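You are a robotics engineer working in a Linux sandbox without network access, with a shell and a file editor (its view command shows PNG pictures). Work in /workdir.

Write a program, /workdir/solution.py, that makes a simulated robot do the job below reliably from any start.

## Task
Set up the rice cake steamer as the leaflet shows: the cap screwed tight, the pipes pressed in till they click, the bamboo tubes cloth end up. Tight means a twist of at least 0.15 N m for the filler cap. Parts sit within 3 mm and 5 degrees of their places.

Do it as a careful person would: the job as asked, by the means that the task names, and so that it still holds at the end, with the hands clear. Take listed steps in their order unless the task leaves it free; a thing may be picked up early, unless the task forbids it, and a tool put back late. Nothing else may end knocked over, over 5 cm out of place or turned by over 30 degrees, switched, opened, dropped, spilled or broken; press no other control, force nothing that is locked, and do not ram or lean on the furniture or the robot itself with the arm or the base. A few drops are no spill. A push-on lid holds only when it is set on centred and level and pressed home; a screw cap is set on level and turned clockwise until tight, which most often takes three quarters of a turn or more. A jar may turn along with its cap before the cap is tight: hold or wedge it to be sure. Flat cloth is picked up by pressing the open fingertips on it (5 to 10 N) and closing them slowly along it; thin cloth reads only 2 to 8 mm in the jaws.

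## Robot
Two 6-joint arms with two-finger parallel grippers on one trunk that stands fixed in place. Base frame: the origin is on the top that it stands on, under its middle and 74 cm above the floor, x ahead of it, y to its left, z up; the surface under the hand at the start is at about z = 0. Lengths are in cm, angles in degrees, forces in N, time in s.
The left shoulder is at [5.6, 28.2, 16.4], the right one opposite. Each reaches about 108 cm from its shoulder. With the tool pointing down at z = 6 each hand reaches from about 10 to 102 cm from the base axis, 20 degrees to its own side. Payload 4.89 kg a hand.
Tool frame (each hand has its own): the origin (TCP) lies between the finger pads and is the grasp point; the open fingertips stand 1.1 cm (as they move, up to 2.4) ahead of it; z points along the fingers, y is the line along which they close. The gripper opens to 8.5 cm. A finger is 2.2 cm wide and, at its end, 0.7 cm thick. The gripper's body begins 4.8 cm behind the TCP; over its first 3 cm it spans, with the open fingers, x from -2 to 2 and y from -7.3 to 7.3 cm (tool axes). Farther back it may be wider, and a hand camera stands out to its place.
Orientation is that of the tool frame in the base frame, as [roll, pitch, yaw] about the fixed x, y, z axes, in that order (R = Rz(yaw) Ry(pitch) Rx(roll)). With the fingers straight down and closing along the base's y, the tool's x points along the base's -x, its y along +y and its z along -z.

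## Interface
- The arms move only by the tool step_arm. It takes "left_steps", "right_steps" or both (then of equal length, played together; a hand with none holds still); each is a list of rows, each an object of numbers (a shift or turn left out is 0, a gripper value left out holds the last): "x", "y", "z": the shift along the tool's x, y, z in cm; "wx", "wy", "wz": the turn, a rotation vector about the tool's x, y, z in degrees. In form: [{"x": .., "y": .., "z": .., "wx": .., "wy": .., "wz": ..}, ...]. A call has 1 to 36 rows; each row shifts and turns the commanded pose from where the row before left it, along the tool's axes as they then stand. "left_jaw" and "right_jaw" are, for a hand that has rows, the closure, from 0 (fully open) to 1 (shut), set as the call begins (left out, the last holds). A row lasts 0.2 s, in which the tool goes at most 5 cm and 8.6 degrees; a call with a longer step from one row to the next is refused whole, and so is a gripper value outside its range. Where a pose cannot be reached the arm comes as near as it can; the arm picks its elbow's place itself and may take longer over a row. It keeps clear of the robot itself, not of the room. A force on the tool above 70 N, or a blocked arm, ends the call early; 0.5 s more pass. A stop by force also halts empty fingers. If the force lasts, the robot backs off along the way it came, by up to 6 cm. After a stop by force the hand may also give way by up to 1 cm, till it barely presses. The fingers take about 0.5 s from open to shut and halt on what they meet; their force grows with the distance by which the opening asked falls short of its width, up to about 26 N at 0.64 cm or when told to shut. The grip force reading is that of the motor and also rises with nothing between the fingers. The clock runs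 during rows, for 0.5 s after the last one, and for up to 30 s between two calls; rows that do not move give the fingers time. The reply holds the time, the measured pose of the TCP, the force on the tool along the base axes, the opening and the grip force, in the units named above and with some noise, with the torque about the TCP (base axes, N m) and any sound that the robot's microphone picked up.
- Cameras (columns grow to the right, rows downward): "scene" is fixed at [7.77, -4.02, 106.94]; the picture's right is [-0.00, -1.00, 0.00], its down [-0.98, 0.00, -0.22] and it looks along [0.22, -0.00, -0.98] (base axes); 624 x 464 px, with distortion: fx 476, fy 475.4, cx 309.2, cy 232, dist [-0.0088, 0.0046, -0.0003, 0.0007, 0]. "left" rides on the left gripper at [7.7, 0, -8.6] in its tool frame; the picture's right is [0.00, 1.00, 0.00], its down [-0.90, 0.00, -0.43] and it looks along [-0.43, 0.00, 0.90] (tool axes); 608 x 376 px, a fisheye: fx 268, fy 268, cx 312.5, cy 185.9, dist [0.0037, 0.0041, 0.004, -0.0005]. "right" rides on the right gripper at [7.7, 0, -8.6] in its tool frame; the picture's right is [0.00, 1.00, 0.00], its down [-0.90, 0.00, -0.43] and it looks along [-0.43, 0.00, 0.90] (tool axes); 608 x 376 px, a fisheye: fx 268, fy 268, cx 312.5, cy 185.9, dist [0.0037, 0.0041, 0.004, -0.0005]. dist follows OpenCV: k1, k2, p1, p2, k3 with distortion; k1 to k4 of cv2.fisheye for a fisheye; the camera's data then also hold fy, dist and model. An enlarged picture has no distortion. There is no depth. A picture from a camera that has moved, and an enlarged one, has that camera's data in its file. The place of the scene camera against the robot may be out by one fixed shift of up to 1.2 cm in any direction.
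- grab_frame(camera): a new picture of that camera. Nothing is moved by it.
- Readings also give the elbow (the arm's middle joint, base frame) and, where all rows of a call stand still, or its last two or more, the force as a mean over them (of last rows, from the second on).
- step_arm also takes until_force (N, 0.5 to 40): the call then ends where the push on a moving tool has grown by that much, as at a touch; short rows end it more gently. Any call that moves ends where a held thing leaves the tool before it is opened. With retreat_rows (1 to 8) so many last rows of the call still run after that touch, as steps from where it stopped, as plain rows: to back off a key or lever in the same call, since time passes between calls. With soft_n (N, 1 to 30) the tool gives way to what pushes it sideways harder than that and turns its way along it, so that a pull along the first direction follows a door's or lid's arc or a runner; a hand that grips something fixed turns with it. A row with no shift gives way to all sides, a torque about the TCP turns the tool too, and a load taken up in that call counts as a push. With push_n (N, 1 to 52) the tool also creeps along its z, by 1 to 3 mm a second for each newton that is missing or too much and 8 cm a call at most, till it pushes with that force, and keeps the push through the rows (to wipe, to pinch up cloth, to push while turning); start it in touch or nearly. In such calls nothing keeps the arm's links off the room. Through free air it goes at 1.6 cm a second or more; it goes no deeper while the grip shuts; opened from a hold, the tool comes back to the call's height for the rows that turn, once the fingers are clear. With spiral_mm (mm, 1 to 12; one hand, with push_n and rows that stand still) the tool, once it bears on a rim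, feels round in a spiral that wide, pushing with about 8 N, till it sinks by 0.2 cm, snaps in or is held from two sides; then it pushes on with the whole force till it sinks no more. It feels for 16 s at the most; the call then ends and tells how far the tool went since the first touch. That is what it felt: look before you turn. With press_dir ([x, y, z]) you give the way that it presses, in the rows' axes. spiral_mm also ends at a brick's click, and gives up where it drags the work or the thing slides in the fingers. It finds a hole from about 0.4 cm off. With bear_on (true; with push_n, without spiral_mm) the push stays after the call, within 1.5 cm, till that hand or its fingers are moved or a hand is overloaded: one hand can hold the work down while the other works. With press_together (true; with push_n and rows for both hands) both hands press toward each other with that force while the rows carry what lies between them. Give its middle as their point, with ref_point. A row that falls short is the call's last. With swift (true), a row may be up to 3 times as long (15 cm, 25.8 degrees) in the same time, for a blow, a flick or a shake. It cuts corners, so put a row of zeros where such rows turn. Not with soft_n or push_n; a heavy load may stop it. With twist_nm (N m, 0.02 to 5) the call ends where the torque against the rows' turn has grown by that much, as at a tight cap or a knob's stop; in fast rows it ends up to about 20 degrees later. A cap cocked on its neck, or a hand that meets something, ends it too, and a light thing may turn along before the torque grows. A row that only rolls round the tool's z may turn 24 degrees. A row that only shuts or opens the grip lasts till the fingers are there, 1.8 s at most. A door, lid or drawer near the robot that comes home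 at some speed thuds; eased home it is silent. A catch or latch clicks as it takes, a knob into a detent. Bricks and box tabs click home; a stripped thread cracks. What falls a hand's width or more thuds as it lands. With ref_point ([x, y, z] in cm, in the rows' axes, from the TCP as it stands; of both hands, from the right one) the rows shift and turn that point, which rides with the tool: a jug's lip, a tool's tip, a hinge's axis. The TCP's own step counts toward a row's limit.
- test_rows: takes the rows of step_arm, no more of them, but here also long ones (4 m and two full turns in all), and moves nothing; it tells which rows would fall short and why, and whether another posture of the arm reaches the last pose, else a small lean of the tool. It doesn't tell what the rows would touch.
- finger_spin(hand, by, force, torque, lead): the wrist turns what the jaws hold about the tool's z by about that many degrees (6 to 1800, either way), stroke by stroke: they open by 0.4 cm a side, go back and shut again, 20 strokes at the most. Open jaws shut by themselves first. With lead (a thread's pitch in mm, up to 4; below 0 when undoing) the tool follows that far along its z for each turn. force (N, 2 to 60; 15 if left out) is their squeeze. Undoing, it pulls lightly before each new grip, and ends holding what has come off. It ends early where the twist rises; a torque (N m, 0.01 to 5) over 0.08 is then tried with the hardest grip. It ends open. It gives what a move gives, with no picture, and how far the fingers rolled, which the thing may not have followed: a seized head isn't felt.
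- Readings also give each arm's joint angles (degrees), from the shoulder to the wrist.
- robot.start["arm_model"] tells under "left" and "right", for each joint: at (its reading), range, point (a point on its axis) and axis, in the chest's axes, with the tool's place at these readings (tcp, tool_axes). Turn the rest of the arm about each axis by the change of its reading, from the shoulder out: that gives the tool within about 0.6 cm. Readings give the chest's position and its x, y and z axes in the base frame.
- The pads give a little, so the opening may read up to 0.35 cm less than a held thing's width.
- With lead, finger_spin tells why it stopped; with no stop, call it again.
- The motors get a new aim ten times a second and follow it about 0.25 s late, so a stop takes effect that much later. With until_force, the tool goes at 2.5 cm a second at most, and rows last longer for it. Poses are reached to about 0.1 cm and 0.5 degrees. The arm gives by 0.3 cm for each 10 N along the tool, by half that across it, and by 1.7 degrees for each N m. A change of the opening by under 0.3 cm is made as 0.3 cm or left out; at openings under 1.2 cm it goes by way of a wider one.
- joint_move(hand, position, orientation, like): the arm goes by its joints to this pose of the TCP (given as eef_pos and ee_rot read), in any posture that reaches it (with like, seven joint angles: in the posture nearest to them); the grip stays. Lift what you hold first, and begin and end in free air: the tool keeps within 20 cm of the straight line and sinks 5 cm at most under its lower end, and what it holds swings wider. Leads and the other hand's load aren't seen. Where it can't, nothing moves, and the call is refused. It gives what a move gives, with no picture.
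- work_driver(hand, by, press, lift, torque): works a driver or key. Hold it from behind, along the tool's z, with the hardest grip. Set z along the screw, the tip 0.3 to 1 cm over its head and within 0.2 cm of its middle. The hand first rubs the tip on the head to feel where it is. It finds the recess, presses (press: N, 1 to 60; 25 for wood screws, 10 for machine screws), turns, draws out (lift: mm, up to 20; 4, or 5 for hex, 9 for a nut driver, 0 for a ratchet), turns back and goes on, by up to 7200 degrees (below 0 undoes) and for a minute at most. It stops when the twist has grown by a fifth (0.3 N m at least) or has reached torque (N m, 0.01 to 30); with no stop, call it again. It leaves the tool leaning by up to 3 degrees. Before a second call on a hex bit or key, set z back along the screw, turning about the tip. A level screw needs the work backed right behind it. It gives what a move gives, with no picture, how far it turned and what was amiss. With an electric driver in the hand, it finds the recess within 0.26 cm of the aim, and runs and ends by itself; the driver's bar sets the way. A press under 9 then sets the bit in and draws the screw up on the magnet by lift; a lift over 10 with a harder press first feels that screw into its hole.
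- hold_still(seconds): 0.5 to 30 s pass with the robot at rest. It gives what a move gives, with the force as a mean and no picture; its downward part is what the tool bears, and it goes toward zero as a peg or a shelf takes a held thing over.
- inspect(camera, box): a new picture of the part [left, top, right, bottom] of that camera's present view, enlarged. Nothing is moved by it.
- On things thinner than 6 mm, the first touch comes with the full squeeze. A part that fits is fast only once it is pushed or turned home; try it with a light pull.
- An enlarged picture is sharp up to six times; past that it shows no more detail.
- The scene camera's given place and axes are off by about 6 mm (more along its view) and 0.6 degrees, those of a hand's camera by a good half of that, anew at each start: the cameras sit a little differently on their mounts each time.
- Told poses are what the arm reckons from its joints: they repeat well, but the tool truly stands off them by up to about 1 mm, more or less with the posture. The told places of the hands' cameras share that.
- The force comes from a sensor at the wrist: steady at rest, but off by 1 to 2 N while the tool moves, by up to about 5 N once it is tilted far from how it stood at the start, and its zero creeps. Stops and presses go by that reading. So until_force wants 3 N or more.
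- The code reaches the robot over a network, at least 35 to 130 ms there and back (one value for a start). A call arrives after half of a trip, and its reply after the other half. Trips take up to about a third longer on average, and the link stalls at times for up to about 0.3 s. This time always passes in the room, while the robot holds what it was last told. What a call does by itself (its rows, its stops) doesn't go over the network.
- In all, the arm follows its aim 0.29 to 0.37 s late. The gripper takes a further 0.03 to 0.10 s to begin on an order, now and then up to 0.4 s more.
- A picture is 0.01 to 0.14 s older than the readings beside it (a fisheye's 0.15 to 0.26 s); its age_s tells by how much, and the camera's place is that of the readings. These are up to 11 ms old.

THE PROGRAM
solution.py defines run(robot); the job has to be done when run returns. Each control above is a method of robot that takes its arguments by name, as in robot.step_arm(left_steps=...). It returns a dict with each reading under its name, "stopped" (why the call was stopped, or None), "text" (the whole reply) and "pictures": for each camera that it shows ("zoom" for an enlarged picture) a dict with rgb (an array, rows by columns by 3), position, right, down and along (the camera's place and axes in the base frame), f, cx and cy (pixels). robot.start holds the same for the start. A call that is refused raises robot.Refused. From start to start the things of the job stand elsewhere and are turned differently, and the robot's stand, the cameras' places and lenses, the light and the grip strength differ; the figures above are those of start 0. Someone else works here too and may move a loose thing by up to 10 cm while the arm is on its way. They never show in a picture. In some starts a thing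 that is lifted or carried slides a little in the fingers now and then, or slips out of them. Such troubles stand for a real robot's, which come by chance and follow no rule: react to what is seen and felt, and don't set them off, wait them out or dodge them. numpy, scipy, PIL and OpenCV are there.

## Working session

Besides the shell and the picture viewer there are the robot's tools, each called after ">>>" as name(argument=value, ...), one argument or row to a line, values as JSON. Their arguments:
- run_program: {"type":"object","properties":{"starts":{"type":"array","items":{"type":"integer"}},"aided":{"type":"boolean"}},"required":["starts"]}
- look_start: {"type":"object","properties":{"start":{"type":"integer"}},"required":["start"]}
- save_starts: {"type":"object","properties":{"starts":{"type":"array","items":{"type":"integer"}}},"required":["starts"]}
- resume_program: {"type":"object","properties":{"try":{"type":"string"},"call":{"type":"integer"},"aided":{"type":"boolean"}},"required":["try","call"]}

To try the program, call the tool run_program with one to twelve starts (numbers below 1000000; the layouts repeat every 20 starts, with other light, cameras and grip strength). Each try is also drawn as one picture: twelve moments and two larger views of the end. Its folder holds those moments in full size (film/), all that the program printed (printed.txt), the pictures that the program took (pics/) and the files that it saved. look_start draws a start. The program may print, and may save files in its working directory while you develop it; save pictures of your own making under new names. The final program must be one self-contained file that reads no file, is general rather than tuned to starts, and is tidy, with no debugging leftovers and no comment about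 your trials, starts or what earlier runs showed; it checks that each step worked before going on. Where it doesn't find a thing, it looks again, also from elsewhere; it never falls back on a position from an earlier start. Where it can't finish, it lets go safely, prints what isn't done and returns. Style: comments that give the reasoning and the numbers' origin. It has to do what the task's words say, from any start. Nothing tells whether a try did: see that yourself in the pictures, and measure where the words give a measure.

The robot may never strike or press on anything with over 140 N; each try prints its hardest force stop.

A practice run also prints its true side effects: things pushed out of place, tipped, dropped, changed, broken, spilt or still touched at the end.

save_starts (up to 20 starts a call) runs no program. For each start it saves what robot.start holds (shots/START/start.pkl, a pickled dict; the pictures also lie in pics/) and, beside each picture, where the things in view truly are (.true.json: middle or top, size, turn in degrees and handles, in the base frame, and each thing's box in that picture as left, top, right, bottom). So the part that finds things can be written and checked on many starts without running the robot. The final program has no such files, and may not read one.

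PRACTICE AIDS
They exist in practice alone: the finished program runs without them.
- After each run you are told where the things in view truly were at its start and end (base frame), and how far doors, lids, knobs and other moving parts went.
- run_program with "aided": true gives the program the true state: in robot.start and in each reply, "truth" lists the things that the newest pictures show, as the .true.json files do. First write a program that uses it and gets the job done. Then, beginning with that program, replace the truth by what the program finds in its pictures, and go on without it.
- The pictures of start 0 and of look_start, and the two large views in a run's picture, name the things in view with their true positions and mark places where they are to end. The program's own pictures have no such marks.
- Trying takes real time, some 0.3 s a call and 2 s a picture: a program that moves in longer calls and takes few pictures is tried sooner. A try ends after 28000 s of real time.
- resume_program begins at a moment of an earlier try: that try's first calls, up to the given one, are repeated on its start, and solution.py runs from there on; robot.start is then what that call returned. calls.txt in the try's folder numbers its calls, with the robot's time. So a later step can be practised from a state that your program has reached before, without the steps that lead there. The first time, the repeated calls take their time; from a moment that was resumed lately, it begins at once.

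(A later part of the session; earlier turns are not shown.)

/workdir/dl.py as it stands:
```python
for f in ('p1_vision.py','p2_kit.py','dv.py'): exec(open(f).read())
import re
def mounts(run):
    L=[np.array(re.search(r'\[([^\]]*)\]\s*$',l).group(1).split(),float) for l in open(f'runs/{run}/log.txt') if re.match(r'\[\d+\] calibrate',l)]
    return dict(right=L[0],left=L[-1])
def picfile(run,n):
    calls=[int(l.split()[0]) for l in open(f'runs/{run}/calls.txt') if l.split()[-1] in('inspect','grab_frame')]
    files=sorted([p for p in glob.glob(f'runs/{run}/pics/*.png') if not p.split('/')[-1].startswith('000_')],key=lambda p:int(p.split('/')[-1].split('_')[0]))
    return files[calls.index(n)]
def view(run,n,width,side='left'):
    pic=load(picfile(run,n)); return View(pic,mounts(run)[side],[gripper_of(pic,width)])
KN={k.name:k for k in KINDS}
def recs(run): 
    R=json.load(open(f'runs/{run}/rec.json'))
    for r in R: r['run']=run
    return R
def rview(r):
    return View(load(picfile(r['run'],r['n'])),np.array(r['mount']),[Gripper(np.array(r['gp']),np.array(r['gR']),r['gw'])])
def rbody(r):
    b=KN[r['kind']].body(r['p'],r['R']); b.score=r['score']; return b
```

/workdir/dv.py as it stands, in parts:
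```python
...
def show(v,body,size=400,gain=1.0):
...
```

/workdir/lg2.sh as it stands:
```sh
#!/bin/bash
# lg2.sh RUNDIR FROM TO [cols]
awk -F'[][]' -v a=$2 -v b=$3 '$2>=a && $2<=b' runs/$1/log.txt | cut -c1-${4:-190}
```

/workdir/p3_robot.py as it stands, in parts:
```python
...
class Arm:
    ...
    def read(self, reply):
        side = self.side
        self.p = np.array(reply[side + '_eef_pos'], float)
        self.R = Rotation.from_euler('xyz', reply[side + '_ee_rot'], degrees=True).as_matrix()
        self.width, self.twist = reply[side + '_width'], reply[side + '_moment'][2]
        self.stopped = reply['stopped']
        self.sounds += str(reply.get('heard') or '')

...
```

>>> run_program(
  starts=[0,1,2,3,4,5,6,7],
  aided=true,
)

```text
start 0: the program ran to its end; ended at 183 s after 89 calls; force stops 0; side effects: none; picture: runs/037_start0/film.png
truly, at the start (base frame, cm): tin boiler middle [28.2, -9.5, 5.5], turned -90.0 degrees; bamboo tube middle [34.0, -29.0, 6.4], turned -90.0 degrees; bamboo tube middle [34.0, -37.5, 6.4], turned -90.0 degrees; bamboo tube middle [34.0, -46.0, 6.4], turned -90.0 degrees; filler sieve middle [27.0, 20.8, 2.1], turned -100.0 degrees; steam pipe middle [40.1, 32.2, 3.1], turned -100.0 degrees; steam pipe middle [38.7, 23.8, 3.1], turned -100.0 degrees; steam pipe middle [37.2, 15.4, 3.1], turned -100.0 degrees; filler cap middle [28.7, 30.6, 2.1], turned -100.0 degrees; steamer leaflet middle [60.6, -8.4, 13.3], turned -90.0 degrees; beige parts tray middle [34.7, 24.5, 0.8], turned -100.0 degrees; yellow t-shirt middle [46.0, 53.3, 2.6], its own corners (two of the hem, then the upper outer ends) [[42.5, 55.0, 0.2], [41.1, 53.1, 0.2], [45.9, 44.7, 0.1], [37.3, 63.0, 0.1]], the middle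 of its top edge [47.0, 58.7, 0.2], 24% lying open; beige peg tray middle [34.0, -37.5, 1.1], turned -90.0 degrees
truly, at the end (base frame, cm): tin boiler middle [28.2, -9.5, 5.5], turned -90.0 degrees; bamboo tube middle [34.0, -29.0, 6.4], turned -90.0 degrees; bamboo tube middle [34.0, -37.5, 6.4], turned -90.0 degrees; bamboo tube middle [34.0, -46.0, 6.4], turned -90.0 degrees; filler sieve middle [28.1, -9.5, 10.6], turned -103.0 degrees; steam pipe middle [40.1, 32.2, 3.1], turned -100.0 degrees; steam pipe middle [38.7, 23.8, 3.1], turned -100.0 degrees; steam pipe middle [37.2, 15.4, 3.1], turned -100.0 degrees; filler cap middle [28.7, 30.6, 2.1], turned -100.0 degrees; steamer leaflet middle [60.6, -8.4, 13.3], turned -90.0 degrees; beige peg tray middle [34.0, -37.5, 1.1], turned -90.0 degrees
the sieve slipped out of the fingers; trying again
done

start 1: the program ran to its end; ended at 804 s after 341 calls; force stops 0; side effects: none; picture: runs/037_start1/film.png
truly, at the start (base frame, cm): tin boiler middle [29.7, -12.4, 5.5], turned -88.0 degrees; bamboo tube middle [32.8, -32.5, 6.4], turned -90.0 degrees; bamboo tube middle [32.9, -41.0, 6.4], turned -90.0 degrees; bamboo tube middle [32.9, -49.5, 6.4], turned -90.0 degrees; filler sieve middle [27.3, 14.5, 2.1], turned -98.0 degrees; steam pipe middle [40.2, 26.2, 3.1], turned -98.0 degrees; steam pipe middle [38.9, 17.8, 3.1], turned -98.0 degrees; steam pipe middle [37.7, 9.4, 3.1], turned -98.0 degrees; filler cap middle [28.8, 24.3, 2.1], turned -98.0 degrees; steamer leaflet middle [60.6, -13.4, 13.3], turned -90.0 degrees; beige parts tray middle [35.0, 18.4, 0.8], turned -98.0 degrees; yellow t-shirt middle [46.0, 48.3, 2.6], its own corners (two of the hem,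 then the upper outer ends) [[42.5, 50.0, 0.2], [41.1, 48.1, 0.2], [45.9, 39.6, 0.1], [37.3, 58.0, 0.1]], the middle of its top edge [47.0, 53.6, 0.2], 24% lying open; beige peg tray middle [32.9, -41.0, 1.1], turned -90.0 degrees
truly, at the end (base frame, cm): tin boiler middle [29.7, -12.4, 5.5], turned -88.0 degrees; bamboo tube middle [32.8, -32.5, 6.4], turned -90.0 degrees; bamboo tube middle [32.9, -41.0, 6.4], turned -90.0 degrees; bamboo tube middle [32.9, -49.5, 6.4], turned -90.0 degrees; filler sieve middle [30.0, 9.2, 1.9], turned 47.0 degrees; steam pipe middle [40.2, 26.2, 3.1], turned -98.0 degrees; steam pipe middle [38.9, 17.8, 3.1], turned -98.0 degrees; steam pipe middle [37.7, 9.4, 3.1], turned -98.0 degrees; filler cap middle [28.8, 24.3, 2.1], turned -98.0 degrees; beige peg tray middle [32.9, -41.0, 1.1], turned -90.0 degrees; yellow t-shirt middle [46.0, 48.3, 2.6], its own corners (two of the hem, then the upper outer ends) [[42.5, 50.0, 0.2], [41.1, 48.1, 0.2], [45.9, 39.6, 0.1], [37.3, 58.0, 0.1]], the middle of its top edge [47.0, 53.6, 0.2], 24% lying open
the sieve slipped out of the fingers; trying again
the left hand fell short of [11. -8. 17.]; trying again
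the sieve cannot be made out in the fingers; trying again
the sieve cannot be made out in the fingers; trying again
the sieve cannot be made out in the fingers; trying again
Stopping: the sieve slipped out of the fingers. Not fitted: sieve, cap, pipe, pipe, pipe, tube, tube, tube

start 2: the program ran to its end; ended at 2884 s after 1085 calls; force stops 0; side effects: none; picture: runs/037_start2/film.png
truly, at the start (base frame, cm): tin boiler middle [36.2, 1.9, 5.5], turned -93.0 degrees; bamboo tube middle [35.2, -20.3, 6.4], turned -84.0 degrees; bamboo tube middle [36.1, -28.7, 6.4], turned -84.0 degrees; bamboo tube middle [37.1, -37.2, 6.4], turned -84.0 degrees; filler sieve middle [32.2, 30.4, 2.1], turned -100.0 degrees; steam pipe middle [45.4, 41.8, 3.1], turned -100.0 degrees; steam pipe middle [43.9, 33.5, 3.1], turned -100.0 degrees; steam pipe middle [42.5, 25.1, 3.1], turned -100.0 degrees; filler cap middle [33.9, 40.3, 2.1], turned -100.0 degrees; steamer leaflet middle [65.6, 1.6, 13.3], turned -90.0 degrees; yellow t-shirt middle [51.0, 63.3, 2.6], its own corners (two of the hem, then the upper outer ends) [[47.5, 65.0, 0.2], [46.1, 63.1, 0.2], [50.9, 54.6, 0.1], [42.3, 73.0, 0.1]], the middle of its top edge [52.0, 68.6, 0.2], 24% lying open; beige parts tray middle [40.0, 34.2, 0.8], turned -100.0 degrees; beige peg tray middle [36.1, -28.7, 1.1], turned -84.0 degrees
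truly, at the end (base frame, cm): tin boiler middle [36.2, 1.9, 5.5], turned -93.0 degrees; bamboo tube middle [35.2, -20.3, 6.4], turned -84.0 degrees; bamboo tube middle [36.1, -28.7, 6.4], turned -84.0 degrees; bamboo tube middle [37.1, -37.2, 6.4], turned -84.0 degrees; filler sieve middle [31.2, 17.7, 1.5], turned 84.0 degrees; steam pipe middle [45.4, 41.8, 3.1], turned -100.0 degrees; steam pipe middle [43.9, 33.5, 3.1], turned -100.0 degrees; steam pipe middle [42.5, 25.1, 3.1], turned -100.0 degrees; filler cap middle [33.9, 40.3, 2.1], turned -100.0 degrees; beige parts tray middle [40.0, 34.2, 0.8], turned -100.0 degrees; beige peg tray middle [36.1, -28.7, 1.1], turned -84.0 degrees; yellow t-shirt middle [51.0, 63.3, 2.6], its own corners (two of the hem, then the upper outer ends) [[47.5, 65.0, 0.2], [46.1, 63.1, 0.2], [50.9, 54.6, 0.1], [42.3, 73.0, 0.1]], the middle of its top edge [52.0, 68.6, 0.2], 24% lying open
the sieve slipped out of the fingers; trying again
no loose sieve is to be seen; trying again
no loose sieve is to be seen; trying again
no loose sieve is to be seen; trying again
no loose sieve is to be seen; trying again
Stopping: no loose sieve is to be seen. Not fitted: sieve, cap, pipe, pipe, pipe, tube, tube, tube

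start 3: the program ran to its end; ended at 182 s after 89 calls; force stops 0; side effects: none; picture: runs/037_start3/film.png
truly, at the start (base frame, cm): tin boiler middle [32.5, -8.0, 5.5], turned -86.0 degrees; bamboo tube middle [32.5, -29.8, 6.4], turned -88.0 degrees; bamboo tube middle [32.8, -38.3, 6.4], turned -88.0 degrees; bamboo tube middle [33.1, -46.8, 6.4], turned -88.0 degrees; filler sieve middle [26.6, 20.3, 2.1], turned -103.0 degrees; steam pipe middle [40.4, 30.9, 3.1], turned -103.0 degrees; steam pipe middle [38.4, 22.6, 3.1], turned -103.0 degrees; steam pipe middle [36.5, 14.4, 3.1], turned -103.0 degrees; filler cap middle [28.9, 30.0, 2.1], turned -103.0 degrees; steamer leaflet middle [60.7, -9.5, 13.3], turned -90.0 degrees; yellow t-shirt middle [46.0, 53.3, 2.6], its own corners (two of the hem, then the upper outer ends) [[42.5, 55.0, 0.2], [41.1, 53.1, 0.2], [45.9, 44.6, 0.1], [37.3, 63.0, 0.1]], the middle of its top edge [47.0, 58.6, 0.2], 24% lying open
truly, at the end (base frame, cm): tin boiler middle [32.5, -8.0, 5.5], turned -86.0 degrees; bamboo tube middle [32.5, -29.8, 6.4], turned -88.0 degrees; bamboo tube middle [32.8, -38.3, 6.4], turned -88.0 degrees; bamboo tube middle [33.1, -46.8, 6.4], turned -88.0 degrees; filler sieve middle [32.5, -8.0, 10.6], turned -98.0 degrees; steam pipe middle [40.4, 30.9, 3.1], turned -103.0 degrees; steam pipe middle [38.4, 22.6, 3.1], turned -103.0 degrees; steam pipe middle [36.5, 14.4, 3.1], turned -103.0 degrees; filler cap middle [28.9, 30.0, 2.1], turned -103.0 degrees; steamer leaflet middle [60.7, -9.5, 13.3], turned -90.0 degrees; beige peg tray middle [32.8, -38.3, 1.1], turned -88.0 degrees; beige parts tray middle [34.5, 23.5, 0.8], turned -103.0 degrees
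the sieve slipped out of the fingers; trying again
done

start 4: the program ran to its end; ended at 313 s after 152 calls; force stops 0; side effects: none; picture: runs/037_start4/film.png
truly, at the start (base frame, cm): tin boiler middle [28.9, -8.9, 5.5], turned -88.0 degrees; bamboo tube middle [29.7, -31.9, 6.4], turned -79.0 degrees; bamboo tube middle [31.3, -40.2, 6.4], turned -79.0 degrees; bamboo tube middle [32.8, -48.6, 6.4], turned -79.0 degrees; filler sieve middle [28.1, 18.8, 2.1], turned -102.0 degrees; steam pipe middle [41.7, 29.7, 3.1], turned -102.0 degrees; steam pipe middle [39.9, 21.4, 3.1], turned -102.0 degrees; steam pipe middle [38.2, 13.1, 3.1], turned -102.0 degrees; filler cap middle [30.2, 28.6, 2.1], turned -102.0 degrees; steamer leaflet middle [60.6, -8.4, 13.3], turned -90.0 degrees; beige peg tray middle [31.3, -40.2, 1.1], turned -79.0 degrees; yellow t-shirt middle [46.0, 53.3, 2.6], its own corners (two of the hem, then the upper outer ends) [[42.5, 55.0, 0.2], [41.1, 53.1, 0.2], [45.9, 44.6, 0.1], [37.3, 63.0, 0.1]], the middle of its top edge [47.0, 58.6, 0.2], 24% lying open; beige parts tray middle [36.0, 22.2, 0.8], turned -102.0 degrees
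truly, at the end (base frame, cm): tin boiler middle [28.9, -8.9, 5.5], turned -88.0 degrees; bamboo tube middle [29.7, -31.9, 6.4], turned -79.0 degrees; bamboo tube middle [31.3, -40.2, 6.4], turned -79.0 degrees; bamboo tube middle [32.8, -48.6, 6.4], turned -79.0 degrees; filler sieve middle [28.9, -8.9, 10.6], turned 151.0 degrees; steam pipe middle [41.7, 29.7, 3.1], turned -102.0 degrees; steam pipe middle [39.9, 21.4, 3.1], turned -102.0 degrees; steam pipe middle [38.2, 13.1, 3.1], turned -102.0 degrees; filler cap middle [30.2, 28.6, 2.1], turned -102.0 degrees; steamer leaflet middle [60.6, -8.4, 13.3], turned -90.0 degrees; beige peg tray middle [31.3, -40.2, 1.1], turned -79.0 degrees; beige parts tray middle [36.0, 22.2, 0.8], turned -102.0 degrees
the sieve slipped out of the fingers; trying again
done

start 5: the program ran to its end; ended at 196 s after 96 calls; force stops 0; side effects: none; picture: runs/037_start5/film.png
truly, at the start (base frame, cm): tin boiler middle [35.7, 2.3, 5.5], turned -88.0 degrees; bamboo tube middle [35.1, -21.2, 6.4], turned -84.0 degrees; bamboo tube middle [36.0, -29.6, 6.4], turned -84.0 degrees; bamboo tube middle [36.9, -38.1, 6.4], turned -84.0 degrees; filler sieve middle [31.0, 31.2, 2.1], turned -98.0 degrees; steam pipe middle [43.7, 43.0, 3.1], turned -98.0 degrees; steam pipe middle [42.6, 34.6, 3.1], turned -98.0 degrees; steam pipe middle [41.4, 26.2, 3.1], turned -98.0 degrees; filler cap middle [32.4, 41.1, 2.1], turned -98.0 degrees; yellow t-shirt middle [51.0, 63.3, 2.6], its own corners (two of the hem, then the upper outer ends) [[47.5, 65.0, 0.2], [46.1, 63.1, 0.2], [50.9, 54.6, 0.1], [42.3, 73.0, 0.1]], the middle of its top edge [52.0, 68.6, 0.2], 24% lying open; beige parts tray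 middle [38.6, 35.2, 0.8], turned -98.0 degrees; steamer leaflet middle [65.6, 1.6, 13.3], turned -90.0 degrees
truly, at the end (base frame, cm): tin boiler middle [35.7, 2.3, 5.5], turned -88.0 degrees; bamboo tube middle [35.1, -21.2, 6.4], turned -84.0 degrees; bamboo tube middle [36.0, -29.6, 6.4], turned -84.0 degrees; bamboo tube middle [36.9, -38.1, 6.4], turned -84.0 degrees; filler sieve middle [35.7, 2.2, 10.6], turned -103.0 degrees; steam pipe middle [43.7, 43.0, 3.1], turned -98.0 degrees; steam pipe middle [42.6, 34.6, 3.1], turned -98.0 degrees; steam pipe middle [41.4, 26.2, 3.1], turned -98.0 degrees; filler cap middle [32.4, 41.1, 2.1], turned -98.0 degrees; steamer leaflet middle [65.6, 1.6, 13.3], turned -90.0 degrees; beige peg tray middle [36.0, -29.6, 1.1], turned -84.0 degrees; beige parts tray middle [38.6, 35.2, 0.8], turned -98.0 degrees
the sieve slipped out of the fingers; trying again
the sieve did not go in; trying again
done

start 6: the program ran to its end; ended at 187 s after 91 calls; force stops 0; side effects: none; picture: runs/037_start6/film.png
truly, at the start (base frame, cm): tin boiler middle [31.9, -8.4, 5.5], turned -95.0 degrees; bamboo tube middle [32.0, -29.2, 6.4], turned -90.0 degrees; bamboo tube middle [32.0, -37.7, 6.4], turned -90.0 degrees; bamboo tube middle [32.0, -46.2, 6.4], turned -90.0 degrees; filler sieve middle [26.0, 19.7, 2.1], turned -102.0 degrees; steam pipe middle [39.6, 30.5, 3.1], turned -102.0 degrees; steam pipe middle [37.8, 22.2, 3.1], turned -102.0 degrees; steam pipe middle [36.0, 13.9, 3.1], turned -102.0 degrees; filler cap middle [28.1, 29.4, 2.1], turned -102.0 degrees; steamer leaflet middle [60.6, -8.4, 13.3], turned -90.0 degrees; beige parts tray middle [33.9, 23.1, 0.8],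 turned -102.0 degrees; beige peg tray middle [32.0, -37.7, 1.1], turned -90.0 degrees; yellow t-shirt middle [46.0, 53.3, 2.6], its own corners (two of the hem, then the upper outer ends) [[42.5, 55.0, 0.2], [41.1, 53.1, 0.2], [45.9, 44.6, 0.1], [37.3, 63.0, 0.1]], the middle of its top edge [47.0, 58.6, 0.2], 24% lying open
truly, at the end (base frame, cm): tin boiler middle [31.9, -8.4, 5.5], turned -95.0 degrees; bamboo tube middle [32.0, -29.2, 6.4], turned -90.0 degrees; bamboo tube middle [32.0, -37.7, 6.4], turned -90.0 degrees; bamboo tube middle [32.0, -46.2, 6.4], turned -90.0 degrees; filler sieve middle [31.8, -8.4, 10.6], turned -102.0 degrees; steam pipe middle [39.6, 30.5, 3.1], turned -102.0 degrees; steam pipe middle [37.8, 22.2, 3.1], turned -102.0 degrees; steam pipe middle [36.0, 13.9, 3.1], turned -102.0 degrees; filler cap middle [28.1, 29.4, 2.1], turned -102.0 degrees; steamer leaflet middle [60.6, -8.4, 13.3], turned -90.0 degrees; beige peg tray middle [32.0, -37.7, 1.1], turned -90.0 degrees; beige parts tray middle [33.9, 23.1, 0.8], turned -102.0 degrees
the sieve slipped out of the fingers; trying again
done

start 7: the program ran to its end; ended at 375 s after 180 calls; force stops 0; side effects: none; picture: runs/037_start7/film.png
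truly, at the start (base frame, cm): tin boiler middle [37.5, 1.2, 5.5], turned -84.0 degrees; bamboo tube middle [36.3, -20.7, 6.4], turned -85.0 degrees; bamboo tube middle [37.1, -29.2, 6.4], turned -85.0 degrees; bamboo tube middle [37.9, -37.6, 6.4], turned -85.0 degrees; filler sieve middle [31.1, 29.9, 2.1], turned -99.0 degrees; steam pipe middle [44.2, 41.4, 3.1], turned -99.0 degrees; steam pipe middle [42.8, 33.0, 3.1], turned -99.0 degrees; steam pipe middle [41.4, 24.6, 3.1], turned -99.0 degrees; filler cap middle [32.7, 39.7, 2.1], turned -99.0 degrees; yellow t-shirt middle [51.0, 63.3, 2.6], its own corners (two of the hem, then the upper outer ends) [[47.5, 65.0, 0.2], [46.1, 63.1, 0.2], [50.9, 54.6, 0.1], [42.3, 73.0, 0.1]], the middle of its top edge [52.0, 68.6, 0.2], 24% lying open; beige parts tray middle [38.8, 33.7, 0.8], turned -99.0 degrees; steamer leaflet middle [65.6, 1.6, 13.3], turned -90.0 degrees
truly, at the end (base frame, cm): tin boiler middle [37.6, 1.1, 5.5], turned -84.0 degrees; bamboo tube middle [36.3, -20.7, 6.4], turned -85.0 degrees; bamboo tube middle [37.1, -29.2, 6.4], turned -85.0 degrees; bamboo tube middle [37.9, -37.6, 6.4], turned -85.0 degrees; filler sieve middle [37.5, 1.1, 10.6], turned 79.0 degrees; steam pipe middle [44.2, 41.4, 3.1], turned -99.0 degrees; steam pipe middle [42.8, 33.0, 3.1], turned -99.0 degrees; steam pipe middle [41.4, 24.6, 3.1], turned -99.0 degrees; filler cap middle [32.7, 39.7, 2.1], turned -99.0 degrees; steamer leaflet middle [65.6, 1.6, 13.3], turned -90.0 degrees; beige peg tray middle [37.1, -29.2, 1.1], turned -85.0 degrees; beige parts tray middle [38.8, 33.7, 0.8], turned -99.0 degrees
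the sieve is no longer where it was; trying again
the sieve slipped out of the fingers; trying again
done
```

```bash
cd /workdir && awk '/DROP/{f=1} f' runs/037_start1/log.txt | grep -av "  fit \|   step\|survey\|None" | cut -c1-160 | head -14; echo; grep -a -B7 -A1 "TROUBLE in pick the left hand fell" runs/037_start1/log.txt | cut -c1-170; echo; awk '/DROP/{f=1} f' runs/037_start2/log.txt | grep -a "find_near" | cut -c1-100 | head -24 | awk '{printf "%s%s %s %s; ", $1,$4,$5,$6}'; echo; grep -a "pin_down_fallen" runs/037_start2/log.txt | grep -a "err \[ *-\?[01]\.[0-9]* *-\?[01]\.[0-9]* " | cut -c1-160 | head -8
```

```text
[39] DROP sieve 8 14
[40] TROUBLE in install the sieve slipped out of the fingers
[42] back_off False
[168] find_near ('p [10.15 -6.01  1.25] tilt 80.6 sc 0.51 ev 109 sieve err [-0.07  0.09  0.03] ttilt 80 tfoot -0.7 tyaw 20.0', (array([10.7, -6.4,  0.2]),))
[170] TROUBLE in pick the left hand fell short of [11. -8. 17.]
[170] TROUBLE in install the left hand fell short of [11. -8. 17.]
[172] back_off False
[293] find_near ('p [10.21 -5.98  1.32] tilt 80.5 sc 0.52 ev 110 sieve err [-0.01  0.11  0.1 ] ttilt 80 tfoot -0.7 tyaw 20.0', (array([10.7, -6.4,  0.2]),))
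[314] find_near ('p [27.81 12.18  1.6 ] tilt 80.1 sc 0.44 ev 126 sieve err [-0.08 -0.04  0.09] ttilt 80 tfoot -0.2 tyaw -179.0', (array([28.  , 14.44,  0.4 ]),)
[323] pick sieve grasp [-3.58  0.    2.74] [ 0.91 -0.   -0.43]
[326] TROUBLE in look_at_held the sieve cannot be made out in the fingers
[326] TROUBLE in compare the sieve cannot be made out in the fingers
[326] TROUBLE in install the sieve cannot be made out in the fingers
[327] back_off False

[168]   fit 3 pin_down_fallen from sc 0.39 p [10.15 -6.01  1.25] tilt 80.4 sc 0.43 ev 34 sieve err [-0.07  0.09  0.04] ttilt 80 tfoot -0.7 tyaw 20.0
[168]   fit 3 pin_down_fallen from sc 0.41 p [10.15 -6.01  1.25] tilt 80.6 sc 0.44 ev 36 sieve err [-0.07  0.09  0.03] ttilt 80 tfoot -0.7 tyaw 20.0
[168]   fit 3 pin_down_fallen from sc 0.38 p [10.15 -6.01  1.26] tilt 80.6 sc 0.43 ev 36 sieve err [-0.07  0.09  0.04] ttilt 80 tfoot -0.7 tyaw 20.0
[168]   fit 3 pin_down_fallen from sc 0.19 p [12.93 -6.48  0.94] tilt 76.8 sc 0.19 ev -2 sieve err [ 0.58  1.06 -0.17] ttilt 80 tfoot -0.7 tyaw 20.0
[168] find_near ('p [10.15 -6.01  1.25] tilt 80.6 sc 0.51 ev 109 sieve err [-0.07  0.09  0.03] ttilt 80 tfoot -0.7 tyaw 20.0', (array([10.7, -6.4,  0.2]),))
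[169]    step l 9 {'left_jaw': 0.4235294117647058} [11.76, -7.58, 16.79] [-179.7, 0.0, -164.2] F [0.2, 0.2, 0.1] Mz -0.01 w 4.92 0.0 
[170]    step l 3 {'left_jaw': 0.4235294117647058} [11.75, -7.58, 16.78] [-179.6, 0.0, -164.3] F [0.3, 0.3, 0.1] Mz -0.02 w 4.92 0.1 
[170] TROUBLE in pick the left hand fell short of [11. -8. 17.]
[170] TROUBLE in install the left hand fell short of [11. -8. 17.]

[57](array([36.21, 1.93, 8.6; [100](array([56. , -5.5,; [106](array([55.4, 6.5, 0.2]),)); [112](array([56.6, 42.2, 0.2]),)); [118](array([56.3, 20.9, 0.2]),)); [124](array([28.1, 47.6, 0.2]),)); [130](array([23.9, 24.2, 0.2]),)); [136](array([43.4, 44.6, 0.2]),)); [142](array([31.1, 18.5, 0.2]),)); [148](array([27.8, 41.9, 0.2]),)); [154](array([36.2, 45.8, 0.2]),)); [162](array([55.7, 12.8, 0.2]),)); [168](array([55.4, 1.1, 0.2]),)); [174](array([51.2, 20.3, 0.2]),)); [180](array([55.1, -8.2, 0.2]),)); [186](array([27.8, 25.1, 0.2]),)); [192](array([37.4, 23. ,; [200](array([49.7, 26. ,; [206](array([10.7, 38. ,; [212](array([53. , 24.5,; [220](array([30.5, 40.1, 0.2]),)); [226](array([55.4, 4.4, 0.2]),)); [232](array([24.8, 27.5, 0.2]),)); [240](array([57.2, -1.9, 0.2]),)); 
[142]   fit 3 pin_down_fallen from sc 0.22 p [31.18 18.16  0.36] tilt 7.3 sc 0.20 ev 0 sieve err [-0.09  0.25  0.54] ttilt 130 tfoot -0.8 tyaw 84.0
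[142]   fit 3 pin_down_fallen from sc 0.22 p [32.31 17.97  0.09] tilt 25.7 sc 0.16 ev -8 sieve err [0.37 0.25 0.12] ttilt 130 tfoot -0.8 tyaw 84.0
[142]   fit 3 pin_down_fallen from sc 0.23 p [30.68 18.3  -0.34] tilt 13.1 sc 0.20 ev 0 sieve err [-0.17  0.44 -0.19] ttilt 130 tfoot -0.8 tyaw 84.0
[142]   fit 3 pin_down_fallen from sc 0.21 p [31.35 17.81 -0.04] tilt 14.7 sc 0.21 ev 2 sieve err [0.36 0.49 0.1 ] ttilt 130 tfoot -0.8 tyaw 84.0
[142]   fit 3 pin_down_fallen from sc 0.21 p [30.87 18.09  0.35] tilt 7.2 sc 0.15 ev -9 sieve err [-0.18  0.23  0.53] ttilt 130 tfoot -0.8 tyaw 84.0
[348]   fit 3 pin_down_fallen from sc 0.21 p [31.4  18.11  0.09] tilt 9.4 sc 0.13 ev -14 sieve err [-0.06  0.29  0.27] ttilt 130 tfoot -0.8 tyaw 84.0
[348]   fit 3 pin_down_fallen from sc 0.22 p [32.18 17.88  0.16] tilt 23.5 sc 0.09 ev -20 sieve err [0.3  0.19 0.21] ttilt 130 tfoot -0.8 tyaw 84.0
[348]   fit 3 pin_down_fallen from sc 0.22 p [30.92 18.4  -0.35] tilt 9.5 sc 0.13 ev -14 sieve err [-0.14  0.46 -0.17] ttilt 130 tfoot -0.8 tyaw 84.0
```

```bash
cd /workdir && ./lg2.sh 037_start1 294 341 175 | grep -av "pin_down_fallen\|survey\|pin_down_boiler" | sed -n '1,48p' | grep -av "step l 2 {}" | cut -c1-165; cat > t.py <<'E'
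exec(open('dl.py').read())
R=[r for r in recs('037_start1') if r['caller']=='look_at_held']
ims=[show(rview(r),rbody(r),400,1.4) for r in R[:3]]
cv2.imwrite('view/m.png',np.hstack(ims))
E
python3 t.py
```

```text
[294]    step l 14 {'left_jaw': 0.6823529411764706} [10.88, -8.19, 16.73] [180.0, 9.3, 106.8] F [-1.4, 0.5, 0.5] Mz 0.03 w 2.76 0.1 
[295]    step l 19 {'until_force': 6} [10.92, -8.19, 8.46] [180.0, 9.3, 106.8] F [-1.8, 0.0, -0.1] Mz 0.05 w 2.76 0.0 
[297]    step l 11 {'until_force': 6} [11.16, -8.9, 3.8] [-179.9, 9.7, 106.8] F [-1.6, 0.4, 0.1] Mz 0.05 w 2.76 0.0 
[299]    step l 6 {'until_force': 4} [11.12, -9.13, 2.94] [179.7, 9.8, 106.7] F [-1.5, 0.1, -0.1] Mz 0.04 w 2.76 0.0 
[301]    step l 4 {'left_jaw': 1.0} [11.13, -9.13, 2.95] [179.5, 9.3, 106.7] F [-1.6, 0.2, -0.1] Mz 0.04 w 1.16 44.3 
[302]    step l 29 {} [11.19, -9.02, 17.53] [179.5, 9.3, 106.7] F [-1.5, 0.3, -0.8] Mz 0.02 w 1.16 44.6 
[303]    step l 23 {} [28.06, 15.55, 17.84] [179.2, 9.0, -90.1] F [-0.2, 0.4, -0.4] Mz -0.01 w 1.16 44.6 
[304]    step l 31 {'until_force': 6} [27.93, 15.55, 4.39] [179.6, 9.6, -90.1] F [-0.5, 0.3, 0.6] Mz -0.01 w 1.16 45.0 
[306]    step l 12 {'until_force': 4} [27.97, 15.48, 3.35] [179.6, 9.6, -90.0] F [-0.2, 0.3, 1.0] Mz -0.02 w 1.16 44.9 ['stopped in row 9 (left hand): the force on t
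[308]    step l 4 {'left_jaw': 0.6988235294117647} [27.95, 15.6, 3.38] [179.6, 9.6, -90.1] F [-0.1, 0.3, 0.1] Mz -0.02 w 2.52 0.2 
[309]    step l 29 {'left_jaw': 0.0} [28.01, 14.42, 17.38] [180.0, 0.4, 110.0] F [-0.8, 0.0, 0.2] Mz 0.0 w 8.52 0.0 
[311]    step l 21 {'left_jaw': 0.0} [27.99, 14.42, 17.38] [179.5, 0.2, -110.0] F [-1.2, 0.3, 0.2] Mz -0.02 w 8.52 0.0 
[313]    step l 12 {'left_jaw': 0.0} [27.99, 14.41, 17.39] [-180.0, 0.4, 180.0] F [-0.8, 0.5, -0.3] Mz 0.01 w 8.52 0.0 
[314] find_near ('p [27.81 12.18  1.6 ] tilt 80.1 sc 0.44 ev 126 sieve err [-0.08 -0.04  0.09] ttilt 80 tfoot -0.2 tyaw -179.0', (array([28.  , 14.44,  0.4 ]),))
[315]    step l 17 {'left_jaw': 0.6823529411764706} [27.78, 17.79, 16.72] [-179.9, 15.2, 89.9] F [-2.3, 0.2, 0.3] Mz 0.09 w 2.72 0.0 
[316]    step l 18 {'until_force': 6} [27.84, 17.78, 8.73] [-179.9, 15.2, 89.9] F [-1.8, 0.4, 0.8] Mz 0.08 w 2.72 0.0 
[318]    step l 11 {'until_force': 6} [27.81, 16.46, 4.11] [-179.9, 15.2, 89.3] F [-2.4, 0.2, 0.8] Mz 0.09 w 2.72 0.0 
[320]    step l 6 {'until_force': 4} [27.81, 16.37, 3.33] [-179.9, 15.2, 89.8] F [-2.1, 0.0, 0.0] Mz 0.08 w 2.72 0.1 
[322]    step l 4 {'left_jaw': 1.0} [27.81, 16.36, 3.3] [179.6, 15.3, 89.7] F [-2.0, 0.1, 2.1] Mz 0.06 w 1.16 44.8 
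[323]    step l 6 {} [27.82, 16.42, 5.78] [-180.0, 15.2, 89.8] F [-2.3, 0.3, -0.6] Mz 0.06 w 1.16 44.7 
[323] pick sieve grasp [-3.58  0.    2.74] [ 0.91 -0.   -0.43]
[324]    step l 36 {} [29.63, -9.78, 19.25] [-180.0, -59.9, -100.8] F [-5.7, -0.4, -0.1] Mz 0.7 w 1.16 45.0 
[325]    step l 4 {} [29.76, -11.52, 19.25] [-179.4, -64.6, -90.3] F [-5.8, -0.1, -0.2] Mz 0.79 w 1.16 44.8 
[326]   fit 1 look_at_held from sc 0.00 p [ 29.79 -12.39  14.86] tilt 0.4 sc 0.08 ev -12 sieve err [ 0.08  2.1  -0.34] ttilt 68 tfoot 14.6 tyaw 2.0
[326]   fit 1 look_at_held from sc 0.21 p [ 29.8  -11.02  15.59] tilt 4.7 sc 0.19 ev -1 sieve err [0.09 3.35 0.38] ttilt 68 tfoot 14.6 tyaw 2.0
[326]   fit 1 look_at_held from sc 0.24 p [ 29.76 -11.75  14.38] tilt 19.8 sc 0.23 ev 3 sieve err [ 0.05  2.18 -0.92] ttilt 68 tfoot 14.6 tyaw 2.0
[326] TROUBLE in look_at_held the sieve cannot be made out in the fingers
[326] TROUBLE in compare the sieve cannot be made out in the fingers
[326] TROUBLE in install the sieve cannot be made out in the fingers
[327]    step l 3 {} [29.76, -11.52, 19.25] [-179.4, -64.6, -90.3] F [-5.9, -0.2, -0.4] Mz 0.8 w 1.16 44.5 
[327] back_off False
[328]    step l 26 {} [29.68, -12.34, 29.6] [-179.9, 0.0, -179.9] F [-0.7, 0.2, -0.1] Mz 0.0 w 1.16 45.1 
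[330]    step l 23 {} [29.67, -11.46, 19.29] [179.6, -64.8, -89.8] F [-6.4, -0.7, 0.1] Mz 0.86 w 1.16 45.2 
[331]   fit 1 look_at_held from sc 0.00 p [ 29.69 -12.33  14.91] tilt 0.2 sc 0.10 ev -11 sieve err [ 0.1   2.18 -0.29] ttilt 68 tfoot 14.7 tyaw 2.0
[331]   fit 1 look_at_held from sc 0.20 p [ 29.7  -11.01  15.59] tilt 4.1 sc 0.19 ev -0 sieve err [0.11 3.37 0.38] ttilt 68 tfoot 14.7 tyaw 2.0
[331]   fit 1 look_at_held from sc 0.24 p [ 29.69 -11.33  15.02] tilt 20.3 sc 0.24 ev 3 sieve err [ 0.09  2.58 -0.28] ttilt 68 tfoot 14.7 tyaw 2.0
[331] TROUBLE in look_at_held the sieve cannot be made out in the fingers
[331] TROUBLE in compare the sieve cannot be made out in the fingers
[331] TROUBLE in install the sieve cannot be made out in the fingers
[332]    step l 3 {} [29.68, -11.46, 19.29] [179.6, -64.8, -89.8] F [-6.4, -0.6, 0.1] Mz 0.88 w 1.16 44.6 
```

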